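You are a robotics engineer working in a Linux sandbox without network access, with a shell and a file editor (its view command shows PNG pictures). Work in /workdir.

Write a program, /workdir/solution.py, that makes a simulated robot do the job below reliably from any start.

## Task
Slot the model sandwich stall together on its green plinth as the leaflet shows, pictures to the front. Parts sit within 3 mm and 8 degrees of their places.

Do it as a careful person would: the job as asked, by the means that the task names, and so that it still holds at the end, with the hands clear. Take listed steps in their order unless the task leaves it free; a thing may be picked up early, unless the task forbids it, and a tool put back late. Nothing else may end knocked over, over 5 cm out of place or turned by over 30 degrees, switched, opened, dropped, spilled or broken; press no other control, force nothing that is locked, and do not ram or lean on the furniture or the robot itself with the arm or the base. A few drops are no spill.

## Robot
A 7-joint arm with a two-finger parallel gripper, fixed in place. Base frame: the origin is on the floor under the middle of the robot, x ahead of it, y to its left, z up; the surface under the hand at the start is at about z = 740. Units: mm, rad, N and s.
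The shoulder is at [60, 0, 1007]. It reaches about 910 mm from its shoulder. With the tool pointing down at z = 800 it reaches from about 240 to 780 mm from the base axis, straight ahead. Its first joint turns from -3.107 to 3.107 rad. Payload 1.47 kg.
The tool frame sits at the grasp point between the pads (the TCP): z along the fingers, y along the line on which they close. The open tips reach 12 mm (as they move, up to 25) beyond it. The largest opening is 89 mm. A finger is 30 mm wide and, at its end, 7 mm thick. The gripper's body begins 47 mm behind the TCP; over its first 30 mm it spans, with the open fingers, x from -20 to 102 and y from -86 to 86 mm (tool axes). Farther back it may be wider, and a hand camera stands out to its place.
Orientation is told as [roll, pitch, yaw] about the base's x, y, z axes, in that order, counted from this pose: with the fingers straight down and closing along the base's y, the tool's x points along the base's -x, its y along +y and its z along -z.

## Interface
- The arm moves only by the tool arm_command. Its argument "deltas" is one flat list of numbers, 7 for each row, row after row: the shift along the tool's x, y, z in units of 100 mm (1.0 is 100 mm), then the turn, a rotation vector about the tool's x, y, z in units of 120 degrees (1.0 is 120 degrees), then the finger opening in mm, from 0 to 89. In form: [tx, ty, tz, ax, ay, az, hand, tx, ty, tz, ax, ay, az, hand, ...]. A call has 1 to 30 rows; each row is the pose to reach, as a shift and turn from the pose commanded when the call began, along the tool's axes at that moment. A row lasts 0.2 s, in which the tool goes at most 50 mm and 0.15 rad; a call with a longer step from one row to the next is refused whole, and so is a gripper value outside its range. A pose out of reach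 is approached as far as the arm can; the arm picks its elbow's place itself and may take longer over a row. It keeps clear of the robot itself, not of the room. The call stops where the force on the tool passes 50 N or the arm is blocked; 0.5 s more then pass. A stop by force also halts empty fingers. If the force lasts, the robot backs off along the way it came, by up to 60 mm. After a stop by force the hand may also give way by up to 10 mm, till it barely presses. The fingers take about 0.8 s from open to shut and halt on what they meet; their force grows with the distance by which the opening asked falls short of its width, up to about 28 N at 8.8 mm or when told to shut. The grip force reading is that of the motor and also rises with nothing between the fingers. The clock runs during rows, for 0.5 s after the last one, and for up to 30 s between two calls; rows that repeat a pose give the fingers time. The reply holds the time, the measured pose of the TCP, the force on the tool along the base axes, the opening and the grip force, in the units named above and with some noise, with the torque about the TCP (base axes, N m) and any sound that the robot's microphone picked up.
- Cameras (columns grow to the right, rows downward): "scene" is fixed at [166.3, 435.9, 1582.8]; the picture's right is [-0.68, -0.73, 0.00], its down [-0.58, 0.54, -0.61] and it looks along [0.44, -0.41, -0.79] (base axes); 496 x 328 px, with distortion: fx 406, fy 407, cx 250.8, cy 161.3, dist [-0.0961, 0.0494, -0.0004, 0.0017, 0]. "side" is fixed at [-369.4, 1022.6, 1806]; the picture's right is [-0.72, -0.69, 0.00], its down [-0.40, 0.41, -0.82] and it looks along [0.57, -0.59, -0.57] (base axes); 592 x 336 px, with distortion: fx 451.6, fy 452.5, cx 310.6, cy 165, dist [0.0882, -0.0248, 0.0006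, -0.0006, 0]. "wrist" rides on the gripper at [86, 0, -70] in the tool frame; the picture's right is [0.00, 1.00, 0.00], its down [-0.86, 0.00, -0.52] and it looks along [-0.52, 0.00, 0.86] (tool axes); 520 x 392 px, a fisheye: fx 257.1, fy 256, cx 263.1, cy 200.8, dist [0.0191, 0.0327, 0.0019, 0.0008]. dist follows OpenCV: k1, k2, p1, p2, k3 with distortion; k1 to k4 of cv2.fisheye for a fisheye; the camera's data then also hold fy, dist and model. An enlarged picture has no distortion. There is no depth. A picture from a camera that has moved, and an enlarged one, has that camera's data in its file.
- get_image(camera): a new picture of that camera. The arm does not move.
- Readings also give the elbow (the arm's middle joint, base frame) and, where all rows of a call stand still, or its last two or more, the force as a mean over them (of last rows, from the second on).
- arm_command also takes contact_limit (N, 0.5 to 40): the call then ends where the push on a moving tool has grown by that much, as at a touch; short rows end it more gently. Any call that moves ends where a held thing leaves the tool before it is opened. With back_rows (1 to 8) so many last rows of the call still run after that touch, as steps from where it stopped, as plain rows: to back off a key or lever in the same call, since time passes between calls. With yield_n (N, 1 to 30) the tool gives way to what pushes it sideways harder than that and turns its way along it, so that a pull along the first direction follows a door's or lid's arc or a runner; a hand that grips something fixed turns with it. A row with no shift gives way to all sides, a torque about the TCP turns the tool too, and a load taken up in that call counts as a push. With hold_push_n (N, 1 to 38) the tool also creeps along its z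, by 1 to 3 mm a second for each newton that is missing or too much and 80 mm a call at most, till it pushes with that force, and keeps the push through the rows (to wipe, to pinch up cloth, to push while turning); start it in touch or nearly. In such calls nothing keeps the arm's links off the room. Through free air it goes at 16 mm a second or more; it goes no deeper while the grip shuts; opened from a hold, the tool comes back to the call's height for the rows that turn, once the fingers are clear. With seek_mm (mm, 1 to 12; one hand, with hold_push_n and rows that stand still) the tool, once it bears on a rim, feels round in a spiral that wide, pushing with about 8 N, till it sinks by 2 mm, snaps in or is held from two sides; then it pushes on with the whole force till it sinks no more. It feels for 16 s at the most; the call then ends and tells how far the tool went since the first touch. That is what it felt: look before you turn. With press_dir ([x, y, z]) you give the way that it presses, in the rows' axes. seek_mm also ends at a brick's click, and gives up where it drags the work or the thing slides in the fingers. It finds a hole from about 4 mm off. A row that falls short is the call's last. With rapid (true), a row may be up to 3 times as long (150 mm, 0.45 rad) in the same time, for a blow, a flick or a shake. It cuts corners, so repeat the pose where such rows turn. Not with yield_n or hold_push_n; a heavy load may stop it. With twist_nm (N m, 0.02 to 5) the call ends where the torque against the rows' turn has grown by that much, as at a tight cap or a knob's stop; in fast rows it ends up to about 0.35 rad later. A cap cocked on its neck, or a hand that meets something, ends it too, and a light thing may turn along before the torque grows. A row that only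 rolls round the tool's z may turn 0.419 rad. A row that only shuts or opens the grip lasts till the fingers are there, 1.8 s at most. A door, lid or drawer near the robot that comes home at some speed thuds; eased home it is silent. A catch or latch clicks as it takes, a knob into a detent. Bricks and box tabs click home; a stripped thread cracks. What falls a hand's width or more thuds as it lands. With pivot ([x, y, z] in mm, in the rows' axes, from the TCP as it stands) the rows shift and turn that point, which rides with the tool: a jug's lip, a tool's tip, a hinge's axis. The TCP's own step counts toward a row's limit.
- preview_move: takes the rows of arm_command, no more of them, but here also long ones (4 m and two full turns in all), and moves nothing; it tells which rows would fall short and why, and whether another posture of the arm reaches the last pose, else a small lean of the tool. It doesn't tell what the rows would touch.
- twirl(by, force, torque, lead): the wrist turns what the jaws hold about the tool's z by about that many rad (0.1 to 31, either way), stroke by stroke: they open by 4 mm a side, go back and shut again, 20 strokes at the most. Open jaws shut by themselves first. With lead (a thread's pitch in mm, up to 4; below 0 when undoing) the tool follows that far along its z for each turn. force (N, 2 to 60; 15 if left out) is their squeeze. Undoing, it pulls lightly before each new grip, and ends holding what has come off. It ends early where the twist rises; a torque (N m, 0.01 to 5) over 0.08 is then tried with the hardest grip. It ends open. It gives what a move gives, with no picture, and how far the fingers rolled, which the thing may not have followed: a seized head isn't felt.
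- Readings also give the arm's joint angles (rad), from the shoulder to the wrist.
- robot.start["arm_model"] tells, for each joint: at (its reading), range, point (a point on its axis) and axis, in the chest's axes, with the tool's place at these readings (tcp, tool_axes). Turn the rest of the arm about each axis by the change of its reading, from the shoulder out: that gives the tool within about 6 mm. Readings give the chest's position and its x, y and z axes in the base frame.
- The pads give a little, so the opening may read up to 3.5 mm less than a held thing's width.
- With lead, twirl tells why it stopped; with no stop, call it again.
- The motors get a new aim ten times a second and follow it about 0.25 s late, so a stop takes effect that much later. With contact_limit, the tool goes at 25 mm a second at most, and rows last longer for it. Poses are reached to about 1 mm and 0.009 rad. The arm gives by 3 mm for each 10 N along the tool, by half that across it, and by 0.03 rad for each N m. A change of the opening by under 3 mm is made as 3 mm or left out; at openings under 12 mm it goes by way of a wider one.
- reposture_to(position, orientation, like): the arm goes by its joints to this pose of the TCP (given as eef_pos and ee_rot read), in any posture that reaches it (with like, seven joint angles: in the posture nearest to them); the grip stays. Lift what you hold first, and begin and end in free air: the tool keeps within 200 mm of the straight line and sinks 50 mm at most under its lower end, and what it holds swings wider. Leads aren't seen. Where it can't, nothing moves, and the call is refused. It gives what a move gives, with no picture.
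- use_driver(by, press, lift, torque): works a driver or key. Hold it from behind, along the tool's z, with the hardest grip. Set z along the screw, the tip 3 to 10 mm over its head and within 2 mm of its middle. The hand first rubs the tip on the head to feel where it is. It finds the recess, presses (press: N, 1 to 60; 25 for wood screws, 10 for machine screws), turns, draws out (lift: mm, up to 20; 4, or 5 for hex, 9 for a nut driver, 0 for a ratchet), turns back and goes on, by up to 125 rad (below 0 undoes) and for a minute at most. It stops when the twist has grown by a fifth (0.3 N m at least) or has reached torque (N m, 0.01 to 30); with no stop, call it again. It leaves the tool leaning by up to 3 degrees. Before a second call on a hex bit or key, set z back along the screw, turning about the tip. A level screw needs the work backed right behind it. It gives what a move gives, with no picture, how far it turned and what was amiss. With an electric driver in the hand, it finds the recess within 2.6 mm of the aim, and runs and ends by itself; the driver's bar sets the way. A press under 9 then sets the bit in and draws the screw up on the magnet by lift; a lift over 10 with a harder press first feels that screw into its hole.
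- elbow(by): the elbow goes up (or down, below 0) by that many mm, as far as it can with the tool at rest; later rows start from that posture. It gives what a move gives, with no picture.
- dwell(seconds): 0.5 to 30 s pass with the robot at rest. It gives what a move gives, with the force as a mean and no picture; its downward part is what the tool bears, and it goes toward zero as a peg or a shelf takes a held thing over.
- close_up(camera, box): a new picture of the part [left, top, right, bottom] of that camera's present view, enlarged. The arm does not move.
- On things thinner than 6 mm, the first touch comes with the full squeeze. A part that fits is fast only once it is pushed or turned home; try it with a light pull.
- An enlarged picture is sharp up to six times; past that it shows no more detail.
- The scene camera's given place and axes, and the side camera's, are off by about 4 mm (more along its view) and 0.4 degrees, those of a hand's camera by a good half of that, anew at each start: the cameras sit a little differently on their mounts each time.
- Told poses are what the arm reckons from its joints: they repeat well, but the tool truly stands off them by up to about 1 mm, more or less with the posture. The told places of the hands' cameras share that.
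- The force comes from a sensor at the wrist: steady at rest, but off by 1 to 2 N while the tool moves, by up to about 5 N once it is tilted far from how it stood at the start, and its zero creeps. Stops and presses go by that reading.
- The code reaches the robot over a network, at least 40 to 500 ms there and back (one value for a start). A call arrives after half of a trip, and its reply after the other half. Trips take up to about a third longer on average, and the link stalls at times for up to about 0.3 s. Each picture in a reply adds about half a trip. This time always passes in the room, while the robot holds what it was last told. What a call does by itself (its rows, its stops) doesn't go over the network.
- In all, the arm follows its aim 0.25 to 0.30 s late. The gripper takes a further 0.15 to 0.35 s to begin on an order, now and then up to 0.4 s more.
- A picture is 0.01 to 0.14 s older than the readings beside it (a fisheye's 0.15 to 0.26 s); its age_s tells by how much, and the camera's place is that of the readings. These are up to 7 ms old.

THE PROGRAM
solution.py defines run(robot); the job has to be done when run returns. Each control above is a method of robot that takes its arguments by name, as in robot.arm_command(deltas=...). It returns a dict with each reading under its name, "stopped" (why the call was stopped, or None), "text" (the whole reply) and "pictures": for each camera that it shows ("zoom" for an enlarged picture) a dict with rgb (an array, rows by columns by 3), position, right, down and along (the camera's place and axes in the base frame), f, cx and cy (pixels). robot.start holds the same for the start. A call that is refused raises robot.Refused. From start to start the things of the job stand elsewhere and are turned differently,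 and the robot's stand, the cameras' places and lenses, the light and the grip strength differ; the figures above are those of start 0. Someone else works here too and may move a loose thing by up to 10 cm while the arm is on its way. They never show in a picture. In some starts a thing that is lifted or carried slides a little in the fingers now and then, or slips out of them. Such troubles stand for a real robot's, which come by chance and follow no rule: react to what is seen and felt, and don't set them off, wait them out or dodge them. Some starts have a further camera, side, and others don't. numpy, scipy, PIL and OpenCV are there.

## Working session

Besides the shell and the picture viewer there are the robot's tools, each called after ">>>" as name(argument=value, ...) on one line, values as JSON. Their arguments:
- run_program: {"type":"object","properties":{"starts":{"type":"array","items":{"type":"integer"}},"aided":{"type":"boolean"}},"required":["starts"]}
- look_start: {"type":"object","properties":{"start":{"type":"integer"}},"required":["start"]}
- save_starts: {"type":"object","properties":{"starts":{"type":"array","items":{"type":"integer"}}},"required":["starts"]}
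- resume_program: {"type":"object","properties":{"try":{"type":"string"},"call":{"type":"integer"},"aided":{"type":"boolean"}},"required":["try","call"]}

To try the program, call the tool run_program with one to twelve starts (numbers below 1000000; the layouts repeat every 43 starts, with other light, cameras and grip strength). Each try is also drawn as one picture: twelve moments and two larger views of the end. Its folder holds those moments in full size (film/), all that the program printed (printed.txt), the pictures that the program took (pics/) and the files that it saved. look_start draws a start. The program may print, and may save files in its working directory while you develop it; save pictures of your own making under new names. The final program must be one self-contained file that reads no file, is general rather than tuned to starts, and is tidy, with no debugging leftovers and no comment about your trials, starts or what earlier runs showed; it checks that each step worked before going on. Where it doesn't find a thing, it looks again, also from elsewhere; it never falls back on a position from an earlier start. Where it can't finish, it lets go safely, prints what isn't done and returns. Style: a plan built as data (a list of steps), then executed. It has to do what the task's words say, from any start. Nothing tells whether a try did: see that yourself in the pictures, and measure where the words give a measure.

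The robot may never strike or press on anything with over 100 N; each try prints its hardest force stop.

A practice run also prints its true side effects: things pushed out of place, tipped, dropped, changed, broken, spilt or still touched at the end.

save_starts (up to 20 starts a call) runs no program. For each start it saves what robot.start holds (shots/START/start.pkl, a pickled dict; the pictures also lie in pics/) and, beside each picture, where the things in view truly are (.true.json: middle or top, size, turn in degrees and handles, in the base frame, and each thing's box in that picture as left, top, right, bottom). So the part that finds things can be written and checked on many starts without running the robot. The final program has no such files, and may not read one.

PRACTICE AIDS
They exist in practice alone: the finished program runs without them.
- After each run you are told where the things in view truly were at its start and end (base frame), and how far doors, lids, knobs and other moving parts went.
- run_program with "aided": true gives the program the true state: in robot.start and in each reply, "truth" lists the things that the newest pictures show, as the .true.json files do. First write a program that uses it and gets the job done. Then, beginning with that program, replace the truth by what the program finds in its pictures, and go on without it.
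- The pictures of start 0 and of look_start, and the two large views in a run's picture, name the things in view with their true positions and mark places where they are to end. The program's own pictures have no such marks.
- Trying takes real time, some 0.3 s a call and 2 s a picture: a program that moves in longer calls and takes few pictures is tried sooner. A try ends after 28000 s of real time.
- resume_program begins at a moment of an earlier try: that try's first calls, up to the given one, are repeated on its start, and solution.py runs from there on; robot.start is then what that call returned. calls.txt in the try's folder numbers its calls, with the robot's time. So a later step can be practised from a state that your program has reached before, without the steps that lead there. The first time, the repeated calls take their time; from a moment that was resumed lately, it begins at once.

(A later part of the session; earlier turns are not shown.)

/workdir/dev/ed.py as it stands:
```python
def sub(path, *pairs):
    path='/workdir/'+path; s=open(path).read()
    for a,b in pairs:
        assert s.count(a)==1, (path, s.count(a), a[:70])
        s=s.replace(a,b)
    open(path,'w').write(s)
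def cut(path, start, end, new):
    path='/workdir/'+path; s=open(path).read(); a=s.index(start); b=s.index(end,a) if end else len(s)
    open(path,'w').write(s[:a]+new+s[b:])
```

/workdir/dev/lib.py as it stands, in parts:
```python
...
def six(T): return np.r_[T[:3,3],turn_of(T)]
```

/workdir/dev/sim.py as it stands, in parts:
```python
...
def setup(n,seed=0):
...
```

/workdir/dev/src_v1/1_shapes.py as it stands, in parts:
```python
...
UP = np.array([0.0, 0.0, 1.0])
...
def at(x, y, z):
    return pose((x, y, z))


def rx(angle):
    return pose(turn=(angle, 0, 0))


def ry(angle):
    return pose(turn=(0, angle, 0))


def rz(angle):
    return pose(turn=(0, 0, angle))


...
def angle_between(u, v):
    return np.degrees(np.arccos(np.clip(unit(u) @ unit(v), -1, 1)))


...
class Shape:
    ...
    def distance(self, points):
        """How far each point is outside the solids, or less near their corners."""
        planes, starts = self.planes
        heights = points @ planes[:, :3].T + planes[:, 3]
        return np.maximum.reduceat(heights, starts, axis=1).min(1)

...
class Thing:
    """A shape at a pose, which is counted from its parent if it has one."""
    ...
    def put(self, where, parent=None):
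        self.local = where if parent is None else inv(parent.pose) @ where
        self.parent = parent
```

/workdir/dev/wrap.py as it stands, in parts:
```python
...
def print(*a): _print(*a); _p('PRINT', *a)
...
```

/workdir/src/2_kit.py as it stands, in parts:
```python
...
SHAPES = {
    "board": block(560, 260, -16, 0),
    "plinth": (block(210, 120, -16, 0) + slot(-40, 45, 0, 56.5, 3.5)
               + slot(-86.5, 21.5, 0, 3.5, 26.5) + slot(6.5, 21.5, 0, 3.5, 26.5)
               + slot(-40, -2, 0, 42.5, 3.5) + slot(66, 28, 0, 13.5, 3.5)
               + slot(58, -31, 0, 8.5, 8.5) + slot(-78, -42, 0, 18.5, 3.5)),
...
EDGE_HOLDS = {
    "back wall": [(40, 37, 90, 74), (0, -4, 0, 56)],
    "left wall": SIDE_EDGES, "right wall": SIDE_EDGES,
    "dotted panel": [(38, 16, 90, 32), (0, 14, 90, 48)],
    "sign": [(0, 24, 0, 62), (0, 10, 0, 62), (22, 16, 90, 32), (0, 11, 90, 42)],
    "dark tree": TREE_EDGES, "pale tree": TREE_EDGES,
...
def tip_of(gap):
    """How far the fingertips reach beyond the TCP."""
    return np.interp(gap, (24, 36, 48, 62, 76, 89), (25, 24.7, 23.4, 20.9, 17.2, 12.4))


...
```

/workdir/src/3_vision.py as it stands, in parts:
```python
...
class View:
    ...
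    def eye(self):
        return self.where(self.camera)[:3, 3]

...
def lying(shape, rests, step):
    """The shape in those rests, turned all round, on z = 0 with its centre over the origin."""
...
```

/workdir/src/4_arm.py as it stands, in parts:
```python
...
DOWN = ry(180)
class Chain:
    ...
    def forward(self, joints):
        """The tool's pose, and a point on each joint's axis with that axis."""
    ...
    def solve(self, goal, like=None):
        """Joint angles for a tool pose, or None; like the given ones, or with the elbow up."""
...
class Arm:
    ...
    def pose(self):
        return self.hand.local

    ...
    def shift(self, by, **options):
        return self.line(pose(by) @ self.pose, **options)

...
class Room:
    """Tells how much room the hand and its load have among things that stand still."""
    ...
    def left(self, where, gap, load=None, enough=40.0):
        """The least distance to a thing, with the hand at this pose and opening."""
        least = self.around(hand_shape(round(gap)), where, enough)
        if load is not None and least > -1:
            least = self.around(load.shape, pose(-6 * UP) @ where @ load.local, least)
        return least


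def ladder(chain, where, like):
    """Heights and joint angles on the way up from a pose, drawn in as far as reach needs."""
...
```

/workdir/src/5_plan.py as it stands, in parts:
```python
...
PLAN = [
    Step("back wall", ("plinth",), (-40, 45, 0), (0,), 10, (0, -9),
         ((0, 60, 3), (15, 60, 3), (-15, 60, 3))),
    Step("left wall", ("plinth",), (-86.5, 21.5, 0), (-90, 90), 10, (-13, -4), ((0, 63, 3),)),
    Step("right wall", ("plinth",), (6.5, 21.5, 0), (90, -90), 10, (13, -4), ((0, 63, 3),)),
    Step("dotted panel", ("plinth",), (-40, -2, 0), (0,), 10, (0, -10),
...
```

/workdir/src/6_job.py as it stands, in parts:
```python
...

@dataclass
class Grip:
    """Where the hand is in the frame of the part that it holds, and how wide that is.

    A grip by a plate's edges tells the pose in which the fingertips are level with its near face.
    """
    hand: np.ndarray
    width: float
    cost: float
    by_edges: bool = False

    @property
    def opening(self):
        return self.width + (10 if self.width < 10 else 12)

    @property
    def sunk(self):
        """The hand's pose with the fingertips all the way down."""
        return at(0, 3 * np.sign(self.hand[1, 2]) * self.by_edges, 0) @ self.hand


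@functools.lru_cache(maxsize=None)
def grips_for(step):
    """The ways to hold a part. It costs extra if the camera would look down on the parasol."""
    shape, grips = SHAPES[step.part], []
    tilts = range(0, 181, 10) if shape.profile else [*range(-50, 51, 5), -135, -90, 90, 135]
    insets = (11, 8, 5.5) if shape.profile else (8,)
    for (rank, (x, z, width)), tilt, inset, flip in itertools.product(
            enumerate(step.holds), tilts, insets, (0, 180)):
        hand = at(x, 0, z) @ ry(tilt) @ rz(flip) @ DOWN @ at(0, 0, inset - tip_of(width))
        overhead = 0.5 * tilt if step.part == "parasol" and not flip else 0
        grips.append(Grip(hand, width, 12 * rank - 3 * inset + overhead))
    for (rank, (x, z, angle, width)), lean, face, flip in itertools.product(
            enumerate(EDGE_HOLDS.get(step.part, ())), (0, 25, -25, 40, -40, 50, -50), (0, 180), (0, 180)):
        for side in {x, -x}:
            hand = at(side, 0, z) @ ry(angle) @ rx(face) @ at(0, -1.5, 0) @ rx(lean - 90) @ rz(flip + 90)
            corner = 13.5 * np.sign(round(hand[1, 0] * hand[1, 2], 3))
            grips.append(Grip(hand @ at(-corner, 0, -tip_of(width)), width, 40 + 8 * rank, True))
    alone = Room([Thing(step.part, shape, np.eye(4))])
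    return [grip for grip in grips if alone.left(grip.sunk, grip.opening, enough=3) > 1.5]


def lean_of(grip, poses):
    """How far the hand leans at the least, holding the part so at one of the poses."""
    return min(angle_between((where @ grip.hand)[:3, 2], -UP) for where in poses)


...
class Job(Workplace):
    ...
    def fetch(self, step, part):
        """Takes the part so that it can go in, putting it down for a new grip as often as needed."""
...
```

```bash
cd /workdir; sed -n 300,600p src/6_job.py
```

```text
    """The poses that the part may as well be taken to have: a round one's, rolled about its axis."""
    where = part.pose
    if not part.shape.profile:
        return [where]
    if abs(where[2, 2]) < 0.98:
        where = where @ rz(np.degrees(np.arctan2(where[2, 1], where[2, 0])))
    rolls = [where @ rz(roll) for roll in ANY]
    return sorted((r for r in rolls if abs(r[2, 1]) < 0.3), key=lambda r: round(abs(r[2, 1]), 1))


def way_out(room, where, gap):
    """The shift, along the fingers or straight up, on which the open hand has the more room."""
    ways = (-40 * where[:3, 2], 40 * UP)
    rooms = [min(room.left(pose(way * share) @ where, gap, enough=6) for share in (0.25, 0.5, 1))
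             for way in ways]
    return ways[1] if rooms[1] > rooms[0] + 0.5 else ways[0]


# ---------------------------------------------------------------- the job

class Job(Workplace):
    """Takes the parts and fits them."""

    def __init__(self, robot):
        super().__init__(robot)
        self.places, self.grip, self.guesses = {"plinth": np.eye(4)}, None, []

    def goal_of(self, step, turn):
        """Where the part is to end, given how the things that take it stand."""
        ideal, actual = [], []
        for name in step.onto:
            mouth = [(x, 0, MOUTHS[name]) for x in (-10, 10)]
            ideal += list(apply(self.places[name], mouth))
            actual += list(apply(inv(self.plinth.pose) @ self.things[name].pose, mouth))
        ideal, actual = (np.array(points)[:, :2] @ (1, 1j) for points in (ideal, actual))
        yaw = np.angle(((actual - actual.mean()) * np.conj(ideal - ideal.mean())).sum())
        middle = actual.mean() + (complex(*step.place[:2]) - ideal.mean()) * np.exp(1j * yaw)
        local = at(middle.real, middle.imag, step.place[2]) @ rz(np.degrees(yaw) + turn)
        return upright(self.plinth.pose @ local)

    def suits(self, room, where, grip, lift, margin):
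        """Whether the open hand has room at this pose and can go up from it."""
        return (where[2, 2] < -0.3 and where[2, 0] > -0.72
                and all(room.left(pose(UP * z) @ where, grip.opening, enough=margin + 1) > margin
                        for z in (0, lift / 2))
                and all(self.arm.chain.solve(pose(UP * z) @ where) is not None for z in (lift, 0)))

    def choose(self, grips, part, goals, lift):
        """A grip on the part as it lies with which it can be put at one of the goals, or None."""
        rolls, wide, bare = rolls_of(part), self.room(part), self.room(part, clutter=False)
        options = []
        for grip in grips:
            cost = round(grip.cost + 0.7 * np.hypot(lean_of(grip, rolls), lean_of(grip, goals)))
            options += [(cost, grip, wide, 5.0), (cost + 15, grip, wide, 2.0)]
            options += [(cost + 200, grip, bare, 2.0)] * bool(self.clutter)
        for _, grip, room, margin in sorted(options, key=lambda option: option[0]):
            start = next((r for r in rolls if self.suits(room, r @ grip.hand, grip, 30, margin)), None)
            if start is not None and any(self.suits(room, goal @ grip.hand, grip, lift, margin)
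                                         for goal in goals):
                part.put(start)
                return grip
        return None

    def pick(self, part, grip):
        arm, goal = self.arm, part.pose @ grip.hand
        way = way_out(self.room(), goal, grip.opening)
        if not any(self.travel(pose(shift) @ goal, grip.opening) for shift in (way, 30 * UP, 60 * UP)):
            raise Trouble(f"there is no way to the {part.name}")
        if self.refit([arm.look(surround(part, 8))], part) < 0.55:
            self.lost.add(part)
            raise Trouble(f"the {part.name} is not where it was")
        goal = part.pose @ grip.hand
        if not all(arm.line(stop, contact_limit=5) for stop in (between(goal, arm.pose, 0.12), goal)):
            raise Trouble(f"the fingers met something on their way to the {part.name}")
        if grip.by_edges:
            self.reach_down(part.pose[:3, :3] @ (grip.sunk - grip.hand)[:3, 3] / 3, grip)
        arm.fingers(0)
        if not max(1.2, grip.width - 4.5) < arm.gap < grip.width + 1.5:
            self.lost.add(part)
            raise Trouble(f"the fingers did not close on the {part.name}")
        self.held, self.grip, self.guesses = part, grip, [part.pose]
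        part.put(part.pose, self.hand)
        part.local = pinched(part, grip)
        arm.shift(UP * 24, step=4, contact_limit=12)
        self.check_hold()

    def reach_down(self, way, grip):
        """Feels for what a plate lies on, and leaves room for the fingers to lengthen as they close."""
        arm = self.arm
        if not arm.shift(way * 9, step=1.5, contact_limit=2):
            arm.line(arm.pose @ at(0, 0, tip_of(grip.opening) - tip_of(grip.width)))

    def check_hold(self):
        if self.arm.gap < max(1.2, self.grip.width - 5):
            raise Trouble(f"the {self.held.name} has slipped out")

    def let_go(self, where, parent=None):
        """Opens the fingers, takes the part to be at that pose and draws the hand away."""
        arm = self.arm
        arm.fingers(self.grip.opening)
        self.held.put(where, parent)
        self.held = None
        arm.shift(way_out(self.room(), arm.pose, arm.gap), step=7, contact_limit=6)

    def clear_spots(self, part, rests):
        """Poses of the part, resting so, on the bench before the board and well away from things."""
        others = [thing for thing in self.present() + self.clutter if thing is not part]
        points = self.floor_at(apply(self.board.pose, corners(range(-200, 201, 50), (-235,), (0,))))
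        room = np.min([other.shape.distance(apply(inv(other.pose), points + 8 * UP)) for other in others], 0)
        order = np.argsort(norm(points - part.centre, axis=1) - 10 * np.minimum(room, 100))
        return [pose(point) @ rest for point in points[order[:2]] for rest in lying(part.shape, rests, 30)]

    def put_down(self, spots):
        """Lowers the held part at the nearest of the poses that suits, till it touches."""
        arm, part, room = self.arm, self.held, self.room()
        spots = sorted(spots, key=lambda spot: apart(spot, part.pose)[1])
        for margin, spot in itertools.product((5.0, 1.0, -3.0), spots):
            goal = spot @ inv(part.local)
            if self.suits(room, goal, self.grip, 25, margin) and self.travel(pose(25 * UP) @ goal):
                break
        else:
            raise Trouble(f"there is no place to put the {part.name} down")
        arm.line(pose(15 * UP) @ goal)
        arm.shift(-24 * UP, step=2, contact_limit=2, rest=0)
        self.check_hold()
        self.let_go(pose((part.centre - apply(spot, part.shape.centre)) * (1, 1, 0)) @ spot)
        self.guesses = []
        if not self.confirm(part):
            self.lost.add(part)

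    def fetch(self, step, part):
        """Takes the part so that it can go in, putting it down for a new grip as often as needed."""
        grips = grips_for(step)
        for _ in range(5):
            if part in self.lost:
                self.find(part)
            goals = [self.goal_of(step, turn) for turn in step.turns]
            grip = self.choose([g for g in grips if not g.by_edges], part, goals, step.depth + 8)
            if grip is not None:
                return self.pick(part, grip)
            for rests in STOPOVERS[part.name]:
                spots = self.clear_spots(part, rests)
                grip = self.choose(grips, part, spots, 25)
                if grip is not None:
                    break
            else:
                break
            self.pick(part, grip)
            self.put_down(spots)
        raise Trouble(f"there is no way to hold the {part.name}")

    def seat(self, step, part):
        """Brings the held part beside its place, measures, slides it in and lets go."""
        room = self.room()
        for margin, turn in itertools.product((12.0, 5.0, 2.0, 0.5), step.turns):
            goal = self.goal_of(step, turn)
            wait = pose(self.plinth.pose[:3, :3] @ (*step.aside, step.depth + 15)) @ goal
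            if (self.suits(room, goal @ inv(part.local), self.grip, step.depth + 8, margin)
                    and self.travel(wait @ inv(part.local))):
                break
        else:
            raise Trouble(f"there is no way to the {part.name}'s place")
        self.sight(step, part, turn)
        self.feel_in(step, part, turn)
        self.places[part.name] = at(*step.place) @ rz(turn)
        self.let_go(self.goal_of(step, turn), self.plinth)

    def sight(self, step, part, turn):
        """Measures what takes the held part, and the part, which may have slid in the fingers."""
        arm, plinth = self.arm, self.plinth
        self.check_hold()
        mouth = self.goal_of(step, turn) @ at(0, 0, step.depth)
        view = arm.look(np.vstack([surround(part, 10), apply(mouth, part.shape.skin)]))
        before = plinth.local
        seen = self.fit([view], [plinth], {plinth: (1, 1, 0, 0, 0, 0.4)}) > 0.7
        if not seen:
            plinth.local = before
        scene, quality = self.overview(np.vstack([surround(part, 15), surround(plinth, 0)]))
        if not seen and quality < 0.6:
            self.lost.add(plinth)
            raise Trouble("the plinth is not where it was")
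        for name in set(step.onto) - {"plinth"}:
            thing = self.things[name]
            self.fit([view], [thing], {thing: (0.4, 0.4, 0.1, 0.4, 0.2, 0.4)})
        slid = [inv(arm.pose) @ pose(-by * UP) @ part.pose for by in (0, 4, 8)]
        if part.shape.profile:
            self.best_fit([view, scene], part, slid, (2.5, 1, 2.5, 2, 4, 0))
            self.fit([view], [part], {part: (0.7, 0.7, 0.5, 1, 1, 0)})
        else:
            self.best_fit([view, scene], part, slid, (1.2, 0.4, 2.5, 0.4, 2.5, 0.4))
            self.fit([view], [part], {part: (0.4, 0.4, 0.1, 0.3, 0.2, 0.3)})

    def feel_in(self, step, part, turn):
        """Lowers the part at the likeliest spot, again and again, till it slides home."""
        arm = self.arm
        lead = part.shape.skin[:, 2].min() if step.depth < 30 else 36
        spots = grid(0, 3, 0.1)[:, :2]
        chance = 1 / (1 + ((spots / (0.6, 0.4)) ** 2).sum(1)) ** 2.5
        height = step.depth + 11

        def offset():
            return apply(inv(self.goal_of(step, turn)) @ part.pose, (0, 0, lead)) - (0, 0, lead)

        def window(spot):
            return 1 / (1 + (((spots - spot) / step.play) ** 6).sum(-1))

        for _ in range(12):
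            goal, trials = self.goal_of(step, turn), spots[np.argsort(-chance)[:200]]
            best = trials[np.argmax(window(trials[:, None]) @ chance)]
            for _ in range(5):
                wanted = goal @ at(*best, height) @ inv(part.local)
                if apart(arm.pose, wanted)[1] < 0.35:
                    wanted = pose(goal[:3, :3] @ (np.r_[best, height] - offset())) @ arm.pose
                arm.line(wanted, step=4, contact_limit=4)
                if window(offset()[:2]) @ chance > 0.7 * window(best) @ chance:
                    break
            arm.shift(-UP * (offset()[2] + 6), step=3, contact_limit=4, rest=0)
            self.check_hold()
            if abs(offset()[2]) > 1.5:
                self.sight(step, part, turn)
            if offset()[2] < -3:
                raise Trouble(f"the {part.name} has missed its place")
            if offset()[2] < 1.8:
                return
            chance *= 1 - 0.9 * window(offset()[:2])
            height = offset()[2] + 2.5
            arm.shift(UP * 2.5, rest=0)
        raise Trouble(f"the {part.name} does not go in")

    def sits_well(self, part, views):
        """Whether the views show the fitted part at its place."""
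        before, place = part.local, self.plinth.pose @ self.places[part.name]
        quality = self.fit(views, [part], {part: (0.8, 0.8, 1.2, 1, 1, 0 if part.shape.profile else 1)})
        distance = norm(part.centre - apply(place, part.shape.centre))
        if quality < 0.5:
            part.local = before
        return quality >= 0.5 and distance < 2.6 and apart(part.pose, place)[1] < 6

    def check(self, part):
        arm = self.arm
        views = [arm.look(surround(part, 10)), self.overview(surround(self.plinth, 40))[0]]
        if self.sits_well(part, views):
            return
        for yaws in ((135, 90), (-135, -90)):
            if self.go_and_see(part.centre, 220, yaws):
                views = views[2:] + [arm.look(surround(part, 15))]
                if self.sits_well(part, views):
                    return
        raise Trouble(f"the {part.name} does not sit at its place")

    def recover(self):
        """Gets the hand clear after a trouble, and notes a part that has left it."""
        arm = self.arm
        arm.follow([arm.pose], rest=4)
        if self.held is None:
            arm.fingers(max(arm.opening, arm.gap + 10) if arm.opening < 10 else arm.opening)
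        elif arm.gap < max(1.2, self.grip.width - 5):
            self.held.put(self.held.pose)
            self.lost.add(self.held)
            self.held = None
        arm.shift(UP * 30, step=5, contact_limit=10)

    def do(self, step):
        """Does a step, trying anew after a trouble; tells whether it is done."""
        part = self.things[step.part]
        for _ in range(5):
            try:
                if self.plinth in self.lost:
                    self.find(self.plinth)
                if self.held is None:
                    self.fetch(step, part)
                self.seat(step, part)
                self.check(part)
                return True
            except Trouble as trouble:
                print(f"{step.part}: {trouble}")
                self.recover()
        return False


def run(robot):
    job = Job(robot)
    job.survey()
    for step in PLAN:
        if not job.do(step):
            print("not done:", step.part)
            return
    job.go_and_see(job.plinth.centre, 330)
    print("The stall is complete.")
```

```bash
cd /workdir; for f in dev/wrap.py dev/sim.py dev/d5.py dev/x.py dev/drop.py dev/lib.py dev/rv.py dev/ed.py dev/only.py; do echo "#### $f"; cat $f; done
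```

```text
#### dev/wrap.py


# ======== development wrapper (never in the final file)
import pickle as _pk, time as _tm, traceback as _tb
np.set_printoptions(precision=2, suppress=True, linewidth=200)
_print = print
_LOG = []; _S = {'n': 0, 't': 0}
def _six(T): return np.r_[T[:3, 3], turn_of(T)]
def _p(*a):
    with open('trace.txt', 'a') as f: _print(f"[{_S['n']} {_S['t']:.0f}]", *a, file=f)
def _snap(things, view): return {t.name: view.where(t).copy() for t in things if t.local is not None}
_fit0 = fit
def fit(views, shown, free, things):
    before = {t: t.local.copy() for t in free}
    things0 = things; things = list(things) + [t for t in shown if t not in things]
    pre = [(_snap(things + [v.camera], v)) for v in views]
    q = _fit0(views, shown, free, things0)
    k = len(_LOG)
    _LOG.append(dict(views=[v.idx for v in views], shown=[t.name for t in shown], free={t.name: s for t, s in free.items()},
                     pre=pre, post=[_snap(things + [v.camera], v) for v in views], q=q, call=_S['n']))
    _p(f"  fit#{k} v{[v.idx for v in views]} q={q:.2f}", *[f"{t.name}:{_six(inv(pose(pivot_of(t))) @ inv(before[t]) @ t.local @ pose(pivot_of(t)))}" for t in free])
    return q
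_VIEWS = []
_vi = View.__init__
def _vinit(self, picture, camera, hand):
    _vi(self, picture, camera, hand); self.idx = len(_VIEWS)
    _VIEWS.append(dict(lens=dict(picture), camera=camera.name, campose=camera.pose.copy(), hand=hand.pose.copy(), gap=_S.get('gap', 89), truth=_S.get('truth'), call=_S['n']))
View.__init__ = _vinit
def _truth(T):
    job = _S.get('job'); T = T['things'] if isinstance(T, dict) else T; out = []
    for t in T:
        if 'centre' not in t or 'yaw' not in t: continue
        c = np.array(t['centre'])
        near = [x for x in job.present() if x.name.split()[-1] in t['name'].split() and (x.name.split()[0] in t['name'] or 'side wall' in t['name'] and x.name != 'back wall')] if job else []
        if not near: continue
        x = min(near, key=lambda x: norm(x.centre - c)); e = x.centre - c
        if x is job.held or norm(e) > 3.5 and x.name != 'board': out.append(f"{x.name}{'*' * (x is job.held)} true{c} y{t['yaw']} t{t.get('tilt')} err{e.round(1)}")
    if out: _p('   TRUTH', '; '.join(out))
class _Robot:
    def __init__(s, r): s.r = r; s.start = r.start; s.Refused = r.Refused
    def __getattr__(s, name):
        f = getattr(s.r, name)
        def call(**k):
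            _S['n'] += 1; L = f(**k)
            if 'time' in L: _S['t'] = L['time']
            if L.get('truth') and name == 'close_up': _truth(L['truth']); _S['truth'] = L['truth']
            if 'eef_pos' in L:
                _S['gap'] = L['finger_gap']; d = k.get('deltas', [0] * 7)
                _p('@' + name[:3], len(d) // 7, *[f'{a[:4]}={b}' for a, b in k.items() if a != 'deltas'], np.array(L['eef_pos']), np.degrees(L['ee_rot']).round(1), 'F', np.array(L['ft_force']), 'g', L['finger_gap'], L['grip_force'], (L['stopped'] or '')[:60],
                   ' | '.join(l for l in L['text'].split('\n') if not l.startswith(('time', 'eef', 'ee_', 'ft_', 'moment', 'finger_', 'grip_', 'joint', 'elbow', 'chest', 'mean', 'stopped', 'truth')))[:200])
            return L
        return call
def _trace(cls, name, show):
    f = getattr(cls, name)
    def g(self, *a, **k):
        _p('>>', name, *[getattr(x, 'part', getattr(x, 'name', '')) for x in a][:1]); t0 = _tm.process_time()
        r = f(self, *a, **k)
        if show: _p('<<', name, show(self, r, *a), f'cpu {_tm.process_time() - t0:.1f}')
        return r
    setattr(cls, name, g)
_trace(Workplace, 'calibrate', lambda s, r: (_six(inv(s.arm.mount) @ s.wrist.local), _six(s.plinth.pose)))
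_trace(Job, 'choose', lambda s, r, *a: r and (_six(r.hand @ DOWN), r.width))
for _n in ('pick', 'seat', 'put_down', 'check', 'recover'): _trace(Job, _n, None)
_trace(Workplace, 'find', lambda s, r, t: (t.centre, round(angle_between(t.pose[:3, 2], UP)), [(c.centre[:2].round(), round(c.shape.radius)) for c in s.clutter]))
_trace(Workplace, 'examine', lambda s, r, t, p: (p, r))
def print(*a): _print(*a); _p('PRINT', *a)
_ji = Job.__init__
def _jinit(self, robot): _ji(self, robot); _S['job'] = self
Job.__init__ = _jinit
_fi = Job.feel_in
def _feel(self, step, part, turn, *a):
    goal = self.goal_of(step, turn); rd = self.arm.read
    lead = part.shape.skin[:, 2].min() if step.depth < 30 else 36
    def read(L): rd(L); _p('    off' + '!' * bool(L['stopped']), _six(at(0, 0, -lead) @ inv(self.goal_of(step, turn)) @ part.pose @ at(0, 0, lead)))
    self.arm.read = read
    try: return _fi(self, step, part, turn, *a)
    finally: del self.arm.read
Job.feel_in = _feel
_run0 = run
def run(robot):
    try: _run0(_Robot(robot))
    except BaseException: _print(_tb.format_exc()[-300:]); _p(_tb.format_exc())
    finally:
        _pk.dump(dict(fits=_LOG, views=_VIEWS), open('log.pkl', 'wb')); print('calls', _S['n'], 'time', _S['t'], 'pics', len(_VIEWS), 'cpu', round(_tm.process_time()))
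#### dev/sim.py
# kinematic dry run: no pictures, fits are skipped
from lib import *
import copy
class Fake:
    class Refused(Exception): pass
    def __init__(s,n):
        s.start=pickle.load(open(f'/workdir/shots/{n}/start.pkl','rb')); s.ch=Chain(s.start); s.T=s.ch.tool.copy(); s.g=89; s.q=np.array(s.start['joint angles']); s.rows=0; s.calls=0; s.width=0
    def arm_command(s,deltas,**k):
        d=np.array(deltas).reshape(-1,7); assert len(d)<=30; s.rows+=len(d); s.calls+=1
        P=[s.T]+[s.T@pose(r[:3]*100,r[3:6]*120) for r in d]
        for a,b in zip(P,P[1:]): x,y=apart(a,b); assert x<50 and y<8.59,(x,y)
        s.T=P[-1]; s.g=max(d[-1,6],s.width if d[-1,6]<s.width else 0); q=s.ch.solve(s.T)
        if q is None: print('   (no ik)',six(s.T@DOWN))
        else: s.q=q
        return {'eef_pos':s.T[:3,3],'ee_rot':Rotation.from_matrix((s.T@DOWN)[:3,:3]).as_euler('xyz'),'finger_gap':s.g,'joint angles':s.q,'ft_force':[0,0,0],'stopped':None,'grip_force':0}
def setup(n,seed=0):
    r=Fake(n); j=Job(r); tr={t['name']:t for t in truth(n)}; c=tr['model chalkboard']['centre']
    j.board.put(at(c[0]+80,c[1]+145,756)@rz(-90)); rng=np.random.default_rng(n+seed)
    for k,p in HOLDERS.items(): j.things[k].put(j.board.pose@at(*p),None if k=='plinth' else j.board)
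    for k in ('table','parasol'):
        t=tr.get('model '+k); th=j.things[k]
        if t and t['tilt']:
            best=[]
            for yaw in rng.permutation(np.arange(0,360,5)):
                T=pose(t['centre'])@rz(yaw)@rx(t['tilt'])@pose(-th.shape.centre); P=apply(T,th.shape.skin)
                best.append((min(0,j.board.shape.distance(apply(inv(j.board.pose),P)).min()+1.5),len(best),T))
            th.put(max(best,key=lambda b:b[:2])[2])
    j.fit=lambda *a,**k:1.0; j.arm.look=lambda *a,**k:None
    def find(t):
        tilt={'table':76,'parasol':67}[t.name]; z=t.pose[:3,2]; yaw=np.degrees(np.arctan2(z[1],z[0]))+90
        t.put(pose(j.floor_at([t.centre])[0])@rz(yaw)@lying(t.shape,[tilt],360)[0]); j.lost.discard(t)
        assert j.go_and_see(t.centre,200,(180,135,-135))
    j.find=find
    def feel(step,part,turn): j.arm.line(j.goal_of(step,turn)@inv(part.local))
    j.feel_in=feel
    return r,j
if __name__=='__main__':
  V='-v' in sys.argv; L='-l' in sys.argv
  for n in [int(a) for a in sys.argv[1:] if a[0]!='-']:
    r,j=setup(n); print('== start',n,j.board.pose[:2,3]); pk=j.pick; out=[]
    def pick(part,grip):
        r.width=grip.width; out.extend([part.name,round(angle_between(part.pose[:3,2],UP)),'grip',six(grip.hand@DOWN).round(0),'lean',round(angle_between((part.pose@grip.hand)[:3,2],-UP))]); pk(part,grip)
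    j.pick=pick; rl=j.let_go
    def release(*a): out.extend(['place lean',round(angle_between(r.T[:3,2],-UP)),'room',round(j.room().left(r.T,j.grip.opening),1)]); rl(*a)
    j.let_go=release
    for st in PLAN:
        t0=time.time(); r0=r.rows; out.clear(); part=j.things[st.part]
        if L and not part.shape.profile and st.part!='chalkboard':
            j.places[st.part]=at(*st.place)@rz(st.turns[0]); part.put(j.plinth.pose@j.places[st.part],j.plinth); continue
        try: j.fetch(st,part); j.seat(st,part)
        except Trouble as e: print(*out,'TROUBLE',e); break
        if V or part.shape.profile: print(*out,'rows',r.rows-r0,'cpu',round(time.time()-t0,1))
#### dev/d5.py
from sim import *
r,j=setup(2)
def find(t): j.lost.discard(t)
j.find=find; j.confirm=lambda p:True; j.reach_down=lambda w,g:j.arm.shift(3*w); j.overview=lambda p:(None,1)
pk=j.pick
def pick(part,grip):
    r.width=grip.width; print('   pick',six(part.pose).round(0),'edges' if grip.by_edges else 'faces',grip.width,apply(grip.hand,(0,0,20)).round(),'lean',round(angle_between((part.pose@grip.hand)[:3,2],-UP))); pk(part,grip)
j.pick=pick
for st in PLAN:
    part=j.things[st.part]; t0=time.time(); print(st.part,len(grips_for(st)))
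    if st.part in EDGE_HOLDS: part.put(at(400,200,740)@lying(part.shape,[(90,0)],70)[1])
    if st.part=='table': part.put(at(400,200,740)@lying(part.shape,[(180,0)],70)[0])
    j.fetch(st,part); j.seat(st,part); print('   cpu',round(time.time()-t0,1))
#### dev/x.py

_DROP = dict(p=0.3, parts=None, left=3)
_seat0 = Job.seat
def _seat(self, step, part):
    rng = _DROP.setdefault('rng', np.random.default_rng(int(abs(self.arm.lenses['scene']['f'] * 1000))))
    hit = (part.name in _DROP['parts'] if _DROP['parts'] else rng.random() < _DROP['p']) and _DROP['left'] > 0 and part.name not in _DROP.setdefault('done', set())
    if hit:
        arm = self.arm; f0 = arm.follow; _DROP['left'] -= 1; _DROP['done'].add(part.name)
        def follow(path, **k):
            del arm.follow; n = rng.integers(1, len(path)); f0(path[:n], rest=0)
            _p('INJECT DROP', part.name, part.centre); arm.fingers(arm.gap + 8); arm.fingers(0); arm.stopped = 'dropped for practice'; return False
        arm.follow = follow
    return _seat0(self, step, part)
Job.seat = _seat
_DROP.update(parts=['back wall', 'left wall'])
PLAN[:] = PLAN[:2]
_sv = Job.survey
def _survey(self):
    _sv(self)
    for X in (-190, 190):
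        p = apply(self.board.pose, (X, -30, 20))
        if self.travel(viewpoint(p, 180, 0, 260) @ at(0, 0, 0)) : pass
        g = pose(p) @ rz(180) @ ry(25) @ DOWN @ pose(-(np.array([86, 0, -70]) + 260 * np.array([-0.26, 0, 0.966])))
        if self.travel(g): self.arm.look(grid(p, 120, 120))
Job.survey = _survey
#### dev/drop.py

_DROP = dict(p=0.3, parts=None, left=3)
_seat0 = Job.seat
def _seat(self, step, part):
    rng = _DROP.setdefault('rng', np.random.default_rng(int(abs(self.arm.lenses['scene']['f'] * 1000))))
    hit = (part.name in _DROP['parts'] if _DROP['parts'] else rng.random() < _DROP['p']) and _DROP['left'] > 0 and part.name not in _DROP.setdefault('done', set())
    if hit:
        arm = self.arm; f0 = arm.follow; _DROP['left'] -= 1; _DROP['done'].add(part.name)
        def follow(path, **k):
            del arm.follow; n = rng.integers(1, len(path)); f0(path[:n], rest=0)
            _p('INJECT DROP', part.name, part.centre); arm.fingers(arm.gap + 8); arm.fingers(0); arm.stopped = 'dropped for practice'; return False
        arm.follow = follow
    return _seat0(self, step, part)
Job.seat = _seat
#### dev/lib.py
import sys,glob,pickle,time
sys.path.insert(0,'/workdir/dev'); sys.path.insert(0,'/workdir')
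for _f in sorted(glob.glob('/workdir/src/[0-9]*.py')): exec(compile(open(_f).read(),_f,'exec'))
from show import load,pic,mosaic
from tru import truth
np.set_printoptions(precision=2,suppress=True,linewidth=170)
def overlay(view,shown,things,scale=1):
    im=cv2.resize(view.rgb.astype(np.uint8),None,fx=scale,fy=scale,interpolation=cv2.INTER_CUBIC)
    for t in shown:
        p,w,d=view.marks(t,things,400)
        if not len(p): continue
        o,s,g=view.edges_across(p,w,d,4); wt=matches(o,s,np.zeros(len(p)),2.0)[0]
        for u,k in zip(view.project(p),wt):
            cv2.circle(im,tuple(np.rint(((u+.5)*scale-.5)*16).astype(int)),18,(0,255,255) if k>.3 else (255,0,255),-1,cv2.LINE_AA,4)
    return im
def six(T): return np.r_[T[:3,3],turn_of(T)]
#### dev/rv.py
# python3 dev/rv.py RUN cols size fit#...   overlays of logged fits
from lib import *
import os
def getlog(run):
    d=[x for x in sorted(glob.glob('/workdir/runs/*')) if os.path.basename(x).startswith(run)][0]; return pickle.load(open(d+'/log.pkl','rb'))
def rebuild(L,k,when='post',vi=-1):
    f=L['fits'][k]; v=L['views'][f['views'][vi]]; P=f[when][vi]
    hand=Thing('hand',hand_shape(round(v['gap']*2)/2),v['hand']); cam=Thing(v['camera'],None,P[v['camera']])
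    T={n:Thing(n,SHAPES[n],p.copy()) for n,p in P.items() if n in SHAPES}; T['hand']=hand
    return View(v['lens'],cam,hand),T,f
if __name__=='__main__':
    L=getlog(sys.argv[1]); ims=[]
    for a in sys.argv[4:]:
        if a[0]=='v': ims.append((a,np.ascontiguousarray(L['views'][int(a[1:])]['lens']['rgb'][::-1,::-1] if L['views'][int(a[1:])]['camera']=='wrist' else L['views'][int(a[1:])]['lens']['rgb']))); continue
        k,_,vi=a.lstrip('p').partition('.'); v,T,f=rebuild(L,int(k),'pre' if a[0]=='p' else 'post',int(vi or -1))
        im=overlay(v,[T[n] for n in f['shown']],list(T.values()))
        ims.append((f"{a} {f['shown'][0]} {f['q']:.2f}",np.ascontiguousarray(im[::-1,::-1] if v.camera.name=='wrist' else im)))
    mosaic(ims,int(sys.argv[2]),int(sys.argv[3]))
#### dev/ed.py
def sub(path, *pairs):
    path='/workdir/'+path; s=open(path).read()
    for a,b in pairs:
        assert s.count(a)==1, (path, s.count(a), a[:70])
        s=s.replace(a,b)
    open(path,'w').write(s)
def cut(path, start, end, new):
    path='/workdir/'+path; s=open(path).read(); a=s.index(start); b=s.index(end,a) if end else len(s)
    open(path,'w').write(s[:a]+new+s[b:])
#### dev/only.py

PLAN[:] = [s for s in PLAN if s.part in ("table", "parasol")]
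```

```bash
cd /workdir
cd dev; time python3 d5.py 2>&1 | tail -60
```

```text
back wall 194
   pick [370. 211. 742.  78.  54.  54.] edges 74 [-28.   8.  37.] lean 40
   (no ik) [374.71 180.48 820.05 -26.12  45.23  56.  ]
   (no ik) [374.71 180.48 820.05 -26.12  45.23  56.  ]
   pick [332. 181. 788.  24.  88. -24.] faces 3 [ 2.  0. 58.] lean 40
   cpu 2.3
left wall 166
   pick [367. 212. 742.  78.  54.  54.] edges 42 [-0. 14. 56.] lean 50
   pick [360. 215. 750.   0.   0.  60.] faces 3 [ 0.  0. 60.] lean 0
   cpu 2.1
right wall 166
   pick [367. 212. 742.  78.  54.  54.] edges 42 [-0. 11. 26.] lean 25
   pick [360. 215. 750.   0.   0.  60.] faces 3 [ 0.  0. 60.] lean 0
   cpu 2.1
dotted panel 227
   pick [387. 205. 742.  78.  54.  54.] edges 32 [-31.  14.  16.] lean 40
   pick [346. 215. 788.   0.  90.   0.] faces 3 [ 1.  0. 29.] lean 70
   cpu 9.2
counter 50
   pick [680. -10. 766.   0.   0. -90.] faces 24 [0. 0. 2.] lean 0
   cpu 1.0
roof 8
   pick [680. 117. 772.   0.   0. -90.] faces 13 [ 0.  0. 10.] lean 0
   cpu 0.7
sign 158
   pick [390. 204. 742.  78.  54.  54.] edges 32 [15. 14. 16.] lean 40
   pick [350. 220. 771. 110. -30. 110.] faces 3 [-2.  0. 18.] lean 50
   cpu 3.0
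dark tree 152
   pick [371. 210. 742.  78.  54.  54.] edges 48 [ 0.  5. 42.] lean 0
   pick [333. 230. 742.  81.  47.  47.] edges 48 [-0. 10. 31.] lean 25
   pick [360. 215. 750.   0.   0.  60.] faces 3 [ 0.  0. 41.] lean 0
   cpu 4.0
pale tree 152
   pick [366. 212. 742.  78.  54.  54.] edges 48 [-0. 10. 31.] lean 25
   pick [360. 215. 740.  -0.  -0. -90.] faces 3 [20.  0. 47.] lean 0
Traceback (most recent call last):
  File "/workdir/dev/d5.py", line 13, in <module>
    j.fetch(st,part); j.seat(st,part); print('   cpu',round(time.time()-t0,1))
    ~~~~~~~^^^^^^^^^
  File "/workdir/src/6_job.py", line 439, in fetch
    return self.pick(part, grip)
           ~~~~~~~~~^^^^^^^^^^^^
  File "/workdir/dev/d5.py", line 7, in pick
    r.width=grip.width; print('   pick',six(part.pose).round(0),'edges' if grip.by_edges else 'faces',grip.width,apply(grip.hand,(0,0,20)).round(),'lean',round(angle_between((part.pose@grip.hand)[:3,2],-UP))); pk(part,grip)
                                                                                                                                                                                                                  ~~^^^^^^^^^^^
  File "/workdir/src/6_job.py", line 367, in pick
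    raise Trouble(f"there is no way to the {part.name}")
lib.Trouble: there is no way to the pale tree
real	0m41.676s
user	0m41.598s
sys	0m0.110s
```

```bash
cd /workdir/dev; cat > d6.py <<'E'
from sim import *
r,j=setup(2)
def find(t): j.lost.discard(t)
j.find=find; j.confirm=lambda p:True; j.reach_down=lambda w,g:j.arm.shift(3*w); j.overview=lambda p:(None,1)
for st in PLAN[:8]:
    part=j.things[st.part]; j.places[st.part]=at(*st.place)@rz(st.turns[0]); part.put(j.plinth.pose@j.places[st.part],j.plinth)
st=PLAN[8]; part=j.things[st.part]; part.put(at(400,200,740)@lying(part.shape,[(90,0)],70)[1])
tv=j.travel
def travel(goal,opening=None):
    a=j.arm.pose.copy(); q=j.arm.joints.copy(); ok=tv(goal,opening); print('travel',six(a@DOWN),'->',six(goal@DOWN),ok, q, j.arm.chain.solve(goal))
    if not ok:
        room=j.room(); print('  room',room.left(a,j.arm.gap),room.left(goal,opening), [ (round(h),) for h,_ in ladder(j.arm.chain,a,q)], [round(room.left(j.arm.chain.forward(qq)[0],j.arm.gap),1) for h,qq in ladder(j.arm.chain,a,q)])
    return ok
j.travel=travel
j.fetch(st,part)
E
python3 d6.py 2>&1 | tail -30
```

```text
travel [ 407.1 -220.1 1052.2    0.    -0.     0. ] -> [403.43 198.75 809.91  34.71  -6.12 156.56] True [-0.72 -0.23  0.14  2.04  0.03  1.33  2.55] [0.38 0.25 0.   2.2  0.33 1.05 0.51]
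Traceback (most recent call last):
  File "/workdir/dev/d6.py", line 15, in <module>
    j.fetch(st,part)
    ~~~~~~~^^^^^^^^^
  File "/workdir/src/6_job.py", line 447, in fetch
    self.pick(part, grip)
    ~~~~~~~~~^^^^^^^^^^^^
  File "/workdir/src/6_job.py", line 379, in pick
    raise Trouble(f"the fingers did not close on the {part.name}")
lib.Trouble: the fingers did not close on the pale tree
```

```bash
cd /workdir/dev; sed -i 's/^j.fetch(st,part)/pk=j.pick\ndef pick(part,grip): r.width=grip.width; pk(part,grip)\nj.pick=pick\nj.fetch(st,part)/' d6.py; python3 d6.py 2>&1 | tail -30
```

```text
travel [ 407.1 -220.1 1052.2    0.    -0.     0. ] -> [403.43 198.75 809.91  34.71  -6.12 156.56] True [-0.72 -0.23  0.14  2.04  0.03  1.33  2.55] [0.38 0.25 0.   2.2  0.33 1.05 0.51]
travel [403.43 198.75 790.91  34.71  -6.12 156.56] -> [337.99 227.71 804.65 -82.32  22.06 129.21] False [0.38 0.29 0.   2.21 0.34 1.   0.49] [ 1.26  0.29  0.    2.52 -1.23  1.23  2.8 ]
Traceback (most recent call last):
  File "/workdir/dev/d6.py", line 18, in <module>
    j.fetch(st,part)
    ~~~~~~~^^^^^^^^^
  File "/workdir/src/6_job.py", line 448, in fetch
    self.put_down(spots)
    ~~~~~~~~~~~~~^^^^^^^
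  File "/workdir/src/6_job.py", line 418, in put_down
    if self.suits(room, goal, self.grip, 25, margin) and self.travel(pose(25 * UP) @ goal):
                                                         ~~~~~~~~~~~^^^^^^^^^^^^^^^^^^^^^^
  File "/workdir/dev/d6.py", line 12, in travel
    room=j.room(); print('  room',room.left(a,j.arm.gap),room.left(goal,opening), [ (round(h),) for h,_ in ladder(j.arm.chain,a,q)], [round(room.left(j.arm.chain.forward(qq)[0],j.arm.gap),1) for h,qq in ladder(j.arm.chain,a,q)])
                                                         ~~~~~~~~~^^^^^^^^^^^^^^
  File "/workdir/src/4_arm.py", line 147, in left
    least = self.around(hand_shape(round(gap)), where, enough)
                                   ~~~~~^^^^^
TypeError: type NoneType doesn't define __round__ method
```

```bash
cd /workdir/dev; sed -i 's/room.left(goal,opening)/room.left(goal,opening or j.arm.gap)/' d6.py; python3 d6.py 2>&1 | tail -30; cd ..; grep -h -i -A3 "side effect" runs/018*/printed.txt runs/019*/printed.txt runs/019*/*/printed.txt 2>/dev/null | head -20; ls runs | tail -12
```

```text
travel [403.43 198.75 790.91  34.71  -6.12 156.56] -> [347.29 187.01 804.65 -66.77  38.55 104.81] False [0.38 0.29 0.   2.21 0.34 1.   0.49] [ 1.11  0.42  0.    2.29 -0.87  1.4   2.78]
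  room 7.021557178318105 40.0 [(806,), (821,), (846,), (871,), (901,), (941,), (991,), (1051,)] [np.float64(1.5), np.float64(3.6), np.float64(19.4), np.float64(30.4), 40.0, 40.0, 40.0, 40.0]
travel [403.43 198.75 790.91  34.71  -6.12 156.56] -> [360.   240.41 804.65 -50.54  50.54  79.33] False [0.38 0.29 0.   2.21 0.34 1.   0.49] [ 1.01  0.74  0.    1.72 -0.51  1.73  2.79]
  room 7.021557178318105 40.0 [(806,), (821,), (846,), (871,), (901,), (941,), (991,), (1051,)] [np.float64(1.5), np.float64(3.6), np.float64(19.4), np.float64(30.4), 40.0, 40.0, 40.0, 40.0]
travel [403.43 198.75 790.91  34.71  -6.12 156.56] -> [360.   190.41 804.65 -50.54  50.54  79.33] False [0.38 0.29 0.   2.21 0.34 1.   0.49] [ 0.95  0.63  0.    1.91 -0.56  1.64  2.81]
  room 7.021557178318105 40.0 [(806,), (821,), (846,), (871,), (901,), (941,), (991,), (1051,)] [np.float64(1.5), np.float64(3.6), np.float64(19.4), np.float64(30.4), 40.0, 40.0, 40.0, 40.0]
travel [403.43 198.75 790.91  34.71  -6.12 156.56] -> [372.71 192.99 804.65  33.89  58.7  -53.2 ] False [0.38 0.29 0.   2.21 0.34 1.   0.49] [ 0.03  0.43  0.    2.28  0.95  1.37 -2.75]
  room 7.021557178318105 27.79002446849796 [(806,), (821,), (846,), (871,), (901,), (941,), (991,), (1051,)] [np.float64(1.5), np.float64(3.6), np.float64(19.4), np.float64(30.4), 40.0, 40.0, 40.0, 40.0]
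travel [403.43 198.75 790.91  34.71  -6.12 156.56] -> [372.71 142.99 804.65  33.89  58.7  -53.2 ] False [0.38 0.29 0.   2.21 0.34 1.   0.49] [-0.1   0.44  0.    2.26  0.84  1.41 -2.78]
  room 7.021557178318105 30.804029277904405 [(806,), (821,), (846,), (871,), (901,), (941,), (991,), (1051,)] [np.float64(1.5), np.float64(3.6), np.float64(19.4), np.float64(30.4), 40.0, 40.0, 40.0, 40.0]
travel [403.43 198.75 790.91  34.71  -6.12 156.56] -> [385.41 215.   804.65   0.    65.    -0.  ] True [0.38 0.29 0.   2.21 0.34 1.   0.49] [ 0.36  0.85  0.    1.5   0.34  1.88 -2.87]
travel [421.67 215.   787.56   0.    65.    -0.  ] -> [360.  194.5 847.   -0.   -0.  -90. ] False [ 0.34  1.01  0.    1.27  0.33  1.96 -2.86] [ 0.58 -0.18  0.    2.61  0.    0.7  -1.  ]
  room -1.0000000000000284 11.0 [(803,), (818,), (843,), (868,), (898,), (938,), (988,), (1048,)] [np.float64(-1.0), np.float64(-1.0), np.float64(10.7), np.float64(26.0), np.float64(32.9), 40.0, 40.0, 40.0]
travel [421.67 215.   787.56   0.    65.    -0.  ] -> [360.  194.5 837.   -0.   -0.  -90. ] False [ 0.34  1.01  0.    1.27  0.33  1.96 -2.86] [ 0.58 -0.15  0.    2.62  0.    0.67 -1.  ]
  room -1.0000000000000284 5.0 [(803,), (818,), (843,), (868,), (898,), (938,), (988,), (1048,)] [np.float64(-1.0), np.float64(-1.0), np.float64(10.7), np.float64(26.0), np.float64(32.9), 40.0, 40.0, 40.0]
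travel [421.67 215.   787.56   0.    65.    -0.  ] -> [360.  194.5 867.   -0.   -0.  -90. ] False [ 0.34  1.01  0.    1.27  0.33  1.96 -2.86] [ 0.58 -0.22  0.    2.59  0.    0.78 -1.  ]
  room -1.0000000000000284 30.0 [(803,), (818,), (843,), (868,), (898,), (938,), (988,), (1048,)] [np.float64(-1.0), np.float64(-1.0), np.float64(10.7), np.float64(26.0), np.float64(32.9), 40.0, 40.0, 40.0]
Traceback (most recent call last):
  File "/workdir/dev/d6.py", line 18, in <module>
    j.fetch(st,part)
    ~~~~~~~^^^^^^^^^
  File "/workdir/src/6_job.py", line 439, in fetch
    return self.pick(part, grip)
           ~~~~~~~~~^^^^^^^^^^^^
  File "/workdir/dev/d6.py", line 16, in pick
    def pick(part,grip): r.width=grip.width; pk(part,grip)
                                             ~~^^^^^^^^^^^
  File "/workdir/src/6_job.py", line 367, in pick
    raise Trouble(f"there is no way to the {part.name}")
lib.Trouble: there is no way to the pale tree
015_start4
016_start21
016_start26
016_start8
017_start8
018_start8
019_start11
019_start14
019_start21
019_start24
019_start26
019_start7
```

```bash
cd /workdir/dev; python3 - <<'E'
from ed import *
cut('src/6_job.py','@dataclass\nclass Grip:','def lean_of','''@dataclass
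class Grip:
    """Where the hand is in the frame of the part that it holds, and how wide that is.

    A grip by a plate's edges tells the pose in which the fingertips are 3 mm off its near face.
    """
    hand: np.ndarray
    width: float
    cost: float
    by_edges: bool = False

    @property
    def opening(self):
        return self.width + (10 if self.width < 10 else 12)

    @property
    def sunk(self):
        """The hand's pose with the fingertips all the way down."""
        return at(0, 6 * np.sign(self.hand[1, 2]) * self.by_edges, 0) @ self.hand


def face_grips(holds, tilts, insets, cost):
    for (rank, (x, z, width)), tilt, inset, flip in itertools.product(holds, tilts, insets, (0, 180)):
        hand = at(x, 0, z) @ ry(tilt) @ rz(flip) @ DOWN @ at(0, 0, inset - tip_of(width))
        yield Grip(hand, width, cost + 12 * rank - 3 * inset)


def edge_grips(holds):
    leans = (0, 25, -25, 38, -38, 45, -45, 52, -52)
    for (rank, (x, z, angle, width)), lean, face, flip in itertools.product(
            enumerate(holds), leans, (0, 180), (90, 270)):
        for side in {x, -x}:
            hand = at(side, 0, z) @ ry(angle) @ rx(face) @ at(0, -4.5, 0) @ rx(lean - 90) @ rz(flip)
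            corner = 13.5 * np.sign(round(hand[1, 0] * hand[1, 2], 3))
            yield Grip(hand @ at(-corner, 0, -tip_of(width)), width, 40 + 8 * rank, True)


def rim_holds(shape):
    """Places just inside the rim of a plate, all round it."""
    for angle in np.radians(range(0, 360, 45)):
        line = shape.centre + np.outer(np.arange(70), (np.cos(angle), 0, np.sin(angle)))
        inside = np.flatnonzero(shape.distance(line) < -1.4)
        if len(inside) and inside[-1] > 12:
            yield line[inside[-1] - 9, 0], line[inside[-1] - 9, 2], 3


@functools.lru_cache(maxsize=None)
def grips_for(step):
    """The ways to hold a part. It costs extra if the camera would look down on the parasol."""
    shape = SHAPES[step.part]
    if shape.profile:
        grips = list(face_grips(enumerate(step.holds), range(0, 181, 10), (11, 8, 5.5), 0))
    else:
        grips = list(face_grips(enumerate(step.holds), [*range(-50, 51, 5), -90, 90], (8,), 0))
    if step.part in EDGE_HOLDS:
        grips += face_grips([(0, hold) for hold in rim_holds(shape)], range(0, 360, 15), (8,), 45)
        grips += edge_grips(EDGE_HOLDS[step.part])
    for grip in grips:
        if step.part == "parasol" and grip.hand[1, 1] > 0:
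            grip.cost += 0.5 * angle_between(grip.hand[:3, 2], -UP)
    alone = Room([Thing(step.part, shape, np.eye(4))])
    return [grip for grip in grips if alone.left(grip.sunk, grip.opening, enough=3) > 1.5]


''')
sub('src/6_job.py',
('''            cost = round(grip.cost + 0.7 * np.hypot(lean_of(grip, rolls), lean_of(grip, goals)))
''','''            leans = lean_of(grip, rolls), lean_of(grip, goals)
            if max(leans) > (72 if part.shape.profile else 56):
                continue
            cost = round(grip.cost + 0.7 * np.hypot(*leans))
'''),
("(grip.sunk - grip.hand)[:3, 3] / 3, grip)","(grip.sunk - grip.hand)[:3, 3] / 6, grip)"),
("arm.shift(way * 9, step=1.5","arm.shift(way * 12, step=1.5"),
)
E
sed -i 's/j.arm.shift(3\*w)/j.arm.shift(6*w)/' d5.py; time python3 d5.py 2>&1 | tail -60
```

```text
back wall 444
   pick [370. 211. 742.  78.  54.  54.] edges 74 [-28.  11.  37.] lean 38
   pick [328. 215. 788.   0.  90.   0.] faces 3 [ 2.  0. 58.] lean 40
   cpu 2.9
left wall 558
   pick [367. 212. 742.  78.  54.  54.] edges 42 [-0. 17. 55.] lean 45
   pick [360. 215. 750.   0.   0.  60.] faces 3 [ 0.  0. 60.] lean 0
   cpu 2.3
right wall 558
   pick [367. 212. 742.  78.  54.  54.] edges 42 [-0. 17. 30.] lean 45
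   pick [360. 215. 750.   0.   0.  60.] faces 3 [ 0.  0. 60.] lean 0
   cpu 2.6
dotted panel 591
   pick [387. 205. 742.  78.  54.  54.] edges 32 [30. 17. 16.] lean 38
   (no ik) [ 332.79  163.88  846.26   53.8    31.06 -110.3 ]
   pick [348. 222. 788. 110. -30. 110.] faces 3 [-2.  0. 22.] lean 50
Traceback (most recent call last):
  File "/workdir/dev/d5.py", line 13, in <module>
    j.fetch(st,part); j.seat(st,part); print('   cpu',round(time.time()-t0,1))
    ~~~~~~~^^^^^^^^^
  File "/workdir/src/6_job.py", line 472, in fetch
    self.pick(part, grip)
    ~~~~~~~~~^^^^^^^^^^^^
  File "/workdir/dev/d5.py", line 7, in pick
    r.width=grip.width; print('   pick',six(part.pose).round(0),'edges' if grip.by_edges else 'faces',grip.width,apply(grip.hand,(0,0,20)).round(),'lean',round(angle_between((part.pose@grip.hand)[:3,2],-UP))); pk(part,grip)
                                                                                                                                                                                                                  ~~^^^^^^^^^^^
  File "/workdir/src/6_job.py", line 392, in pick
    raise Trouble(f"there is no way to the {part.name}")
lib.Trouble: there is no way to the dotted panel
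real	0m13.485s
user	0m13.497s
sys	0m0.074s
```

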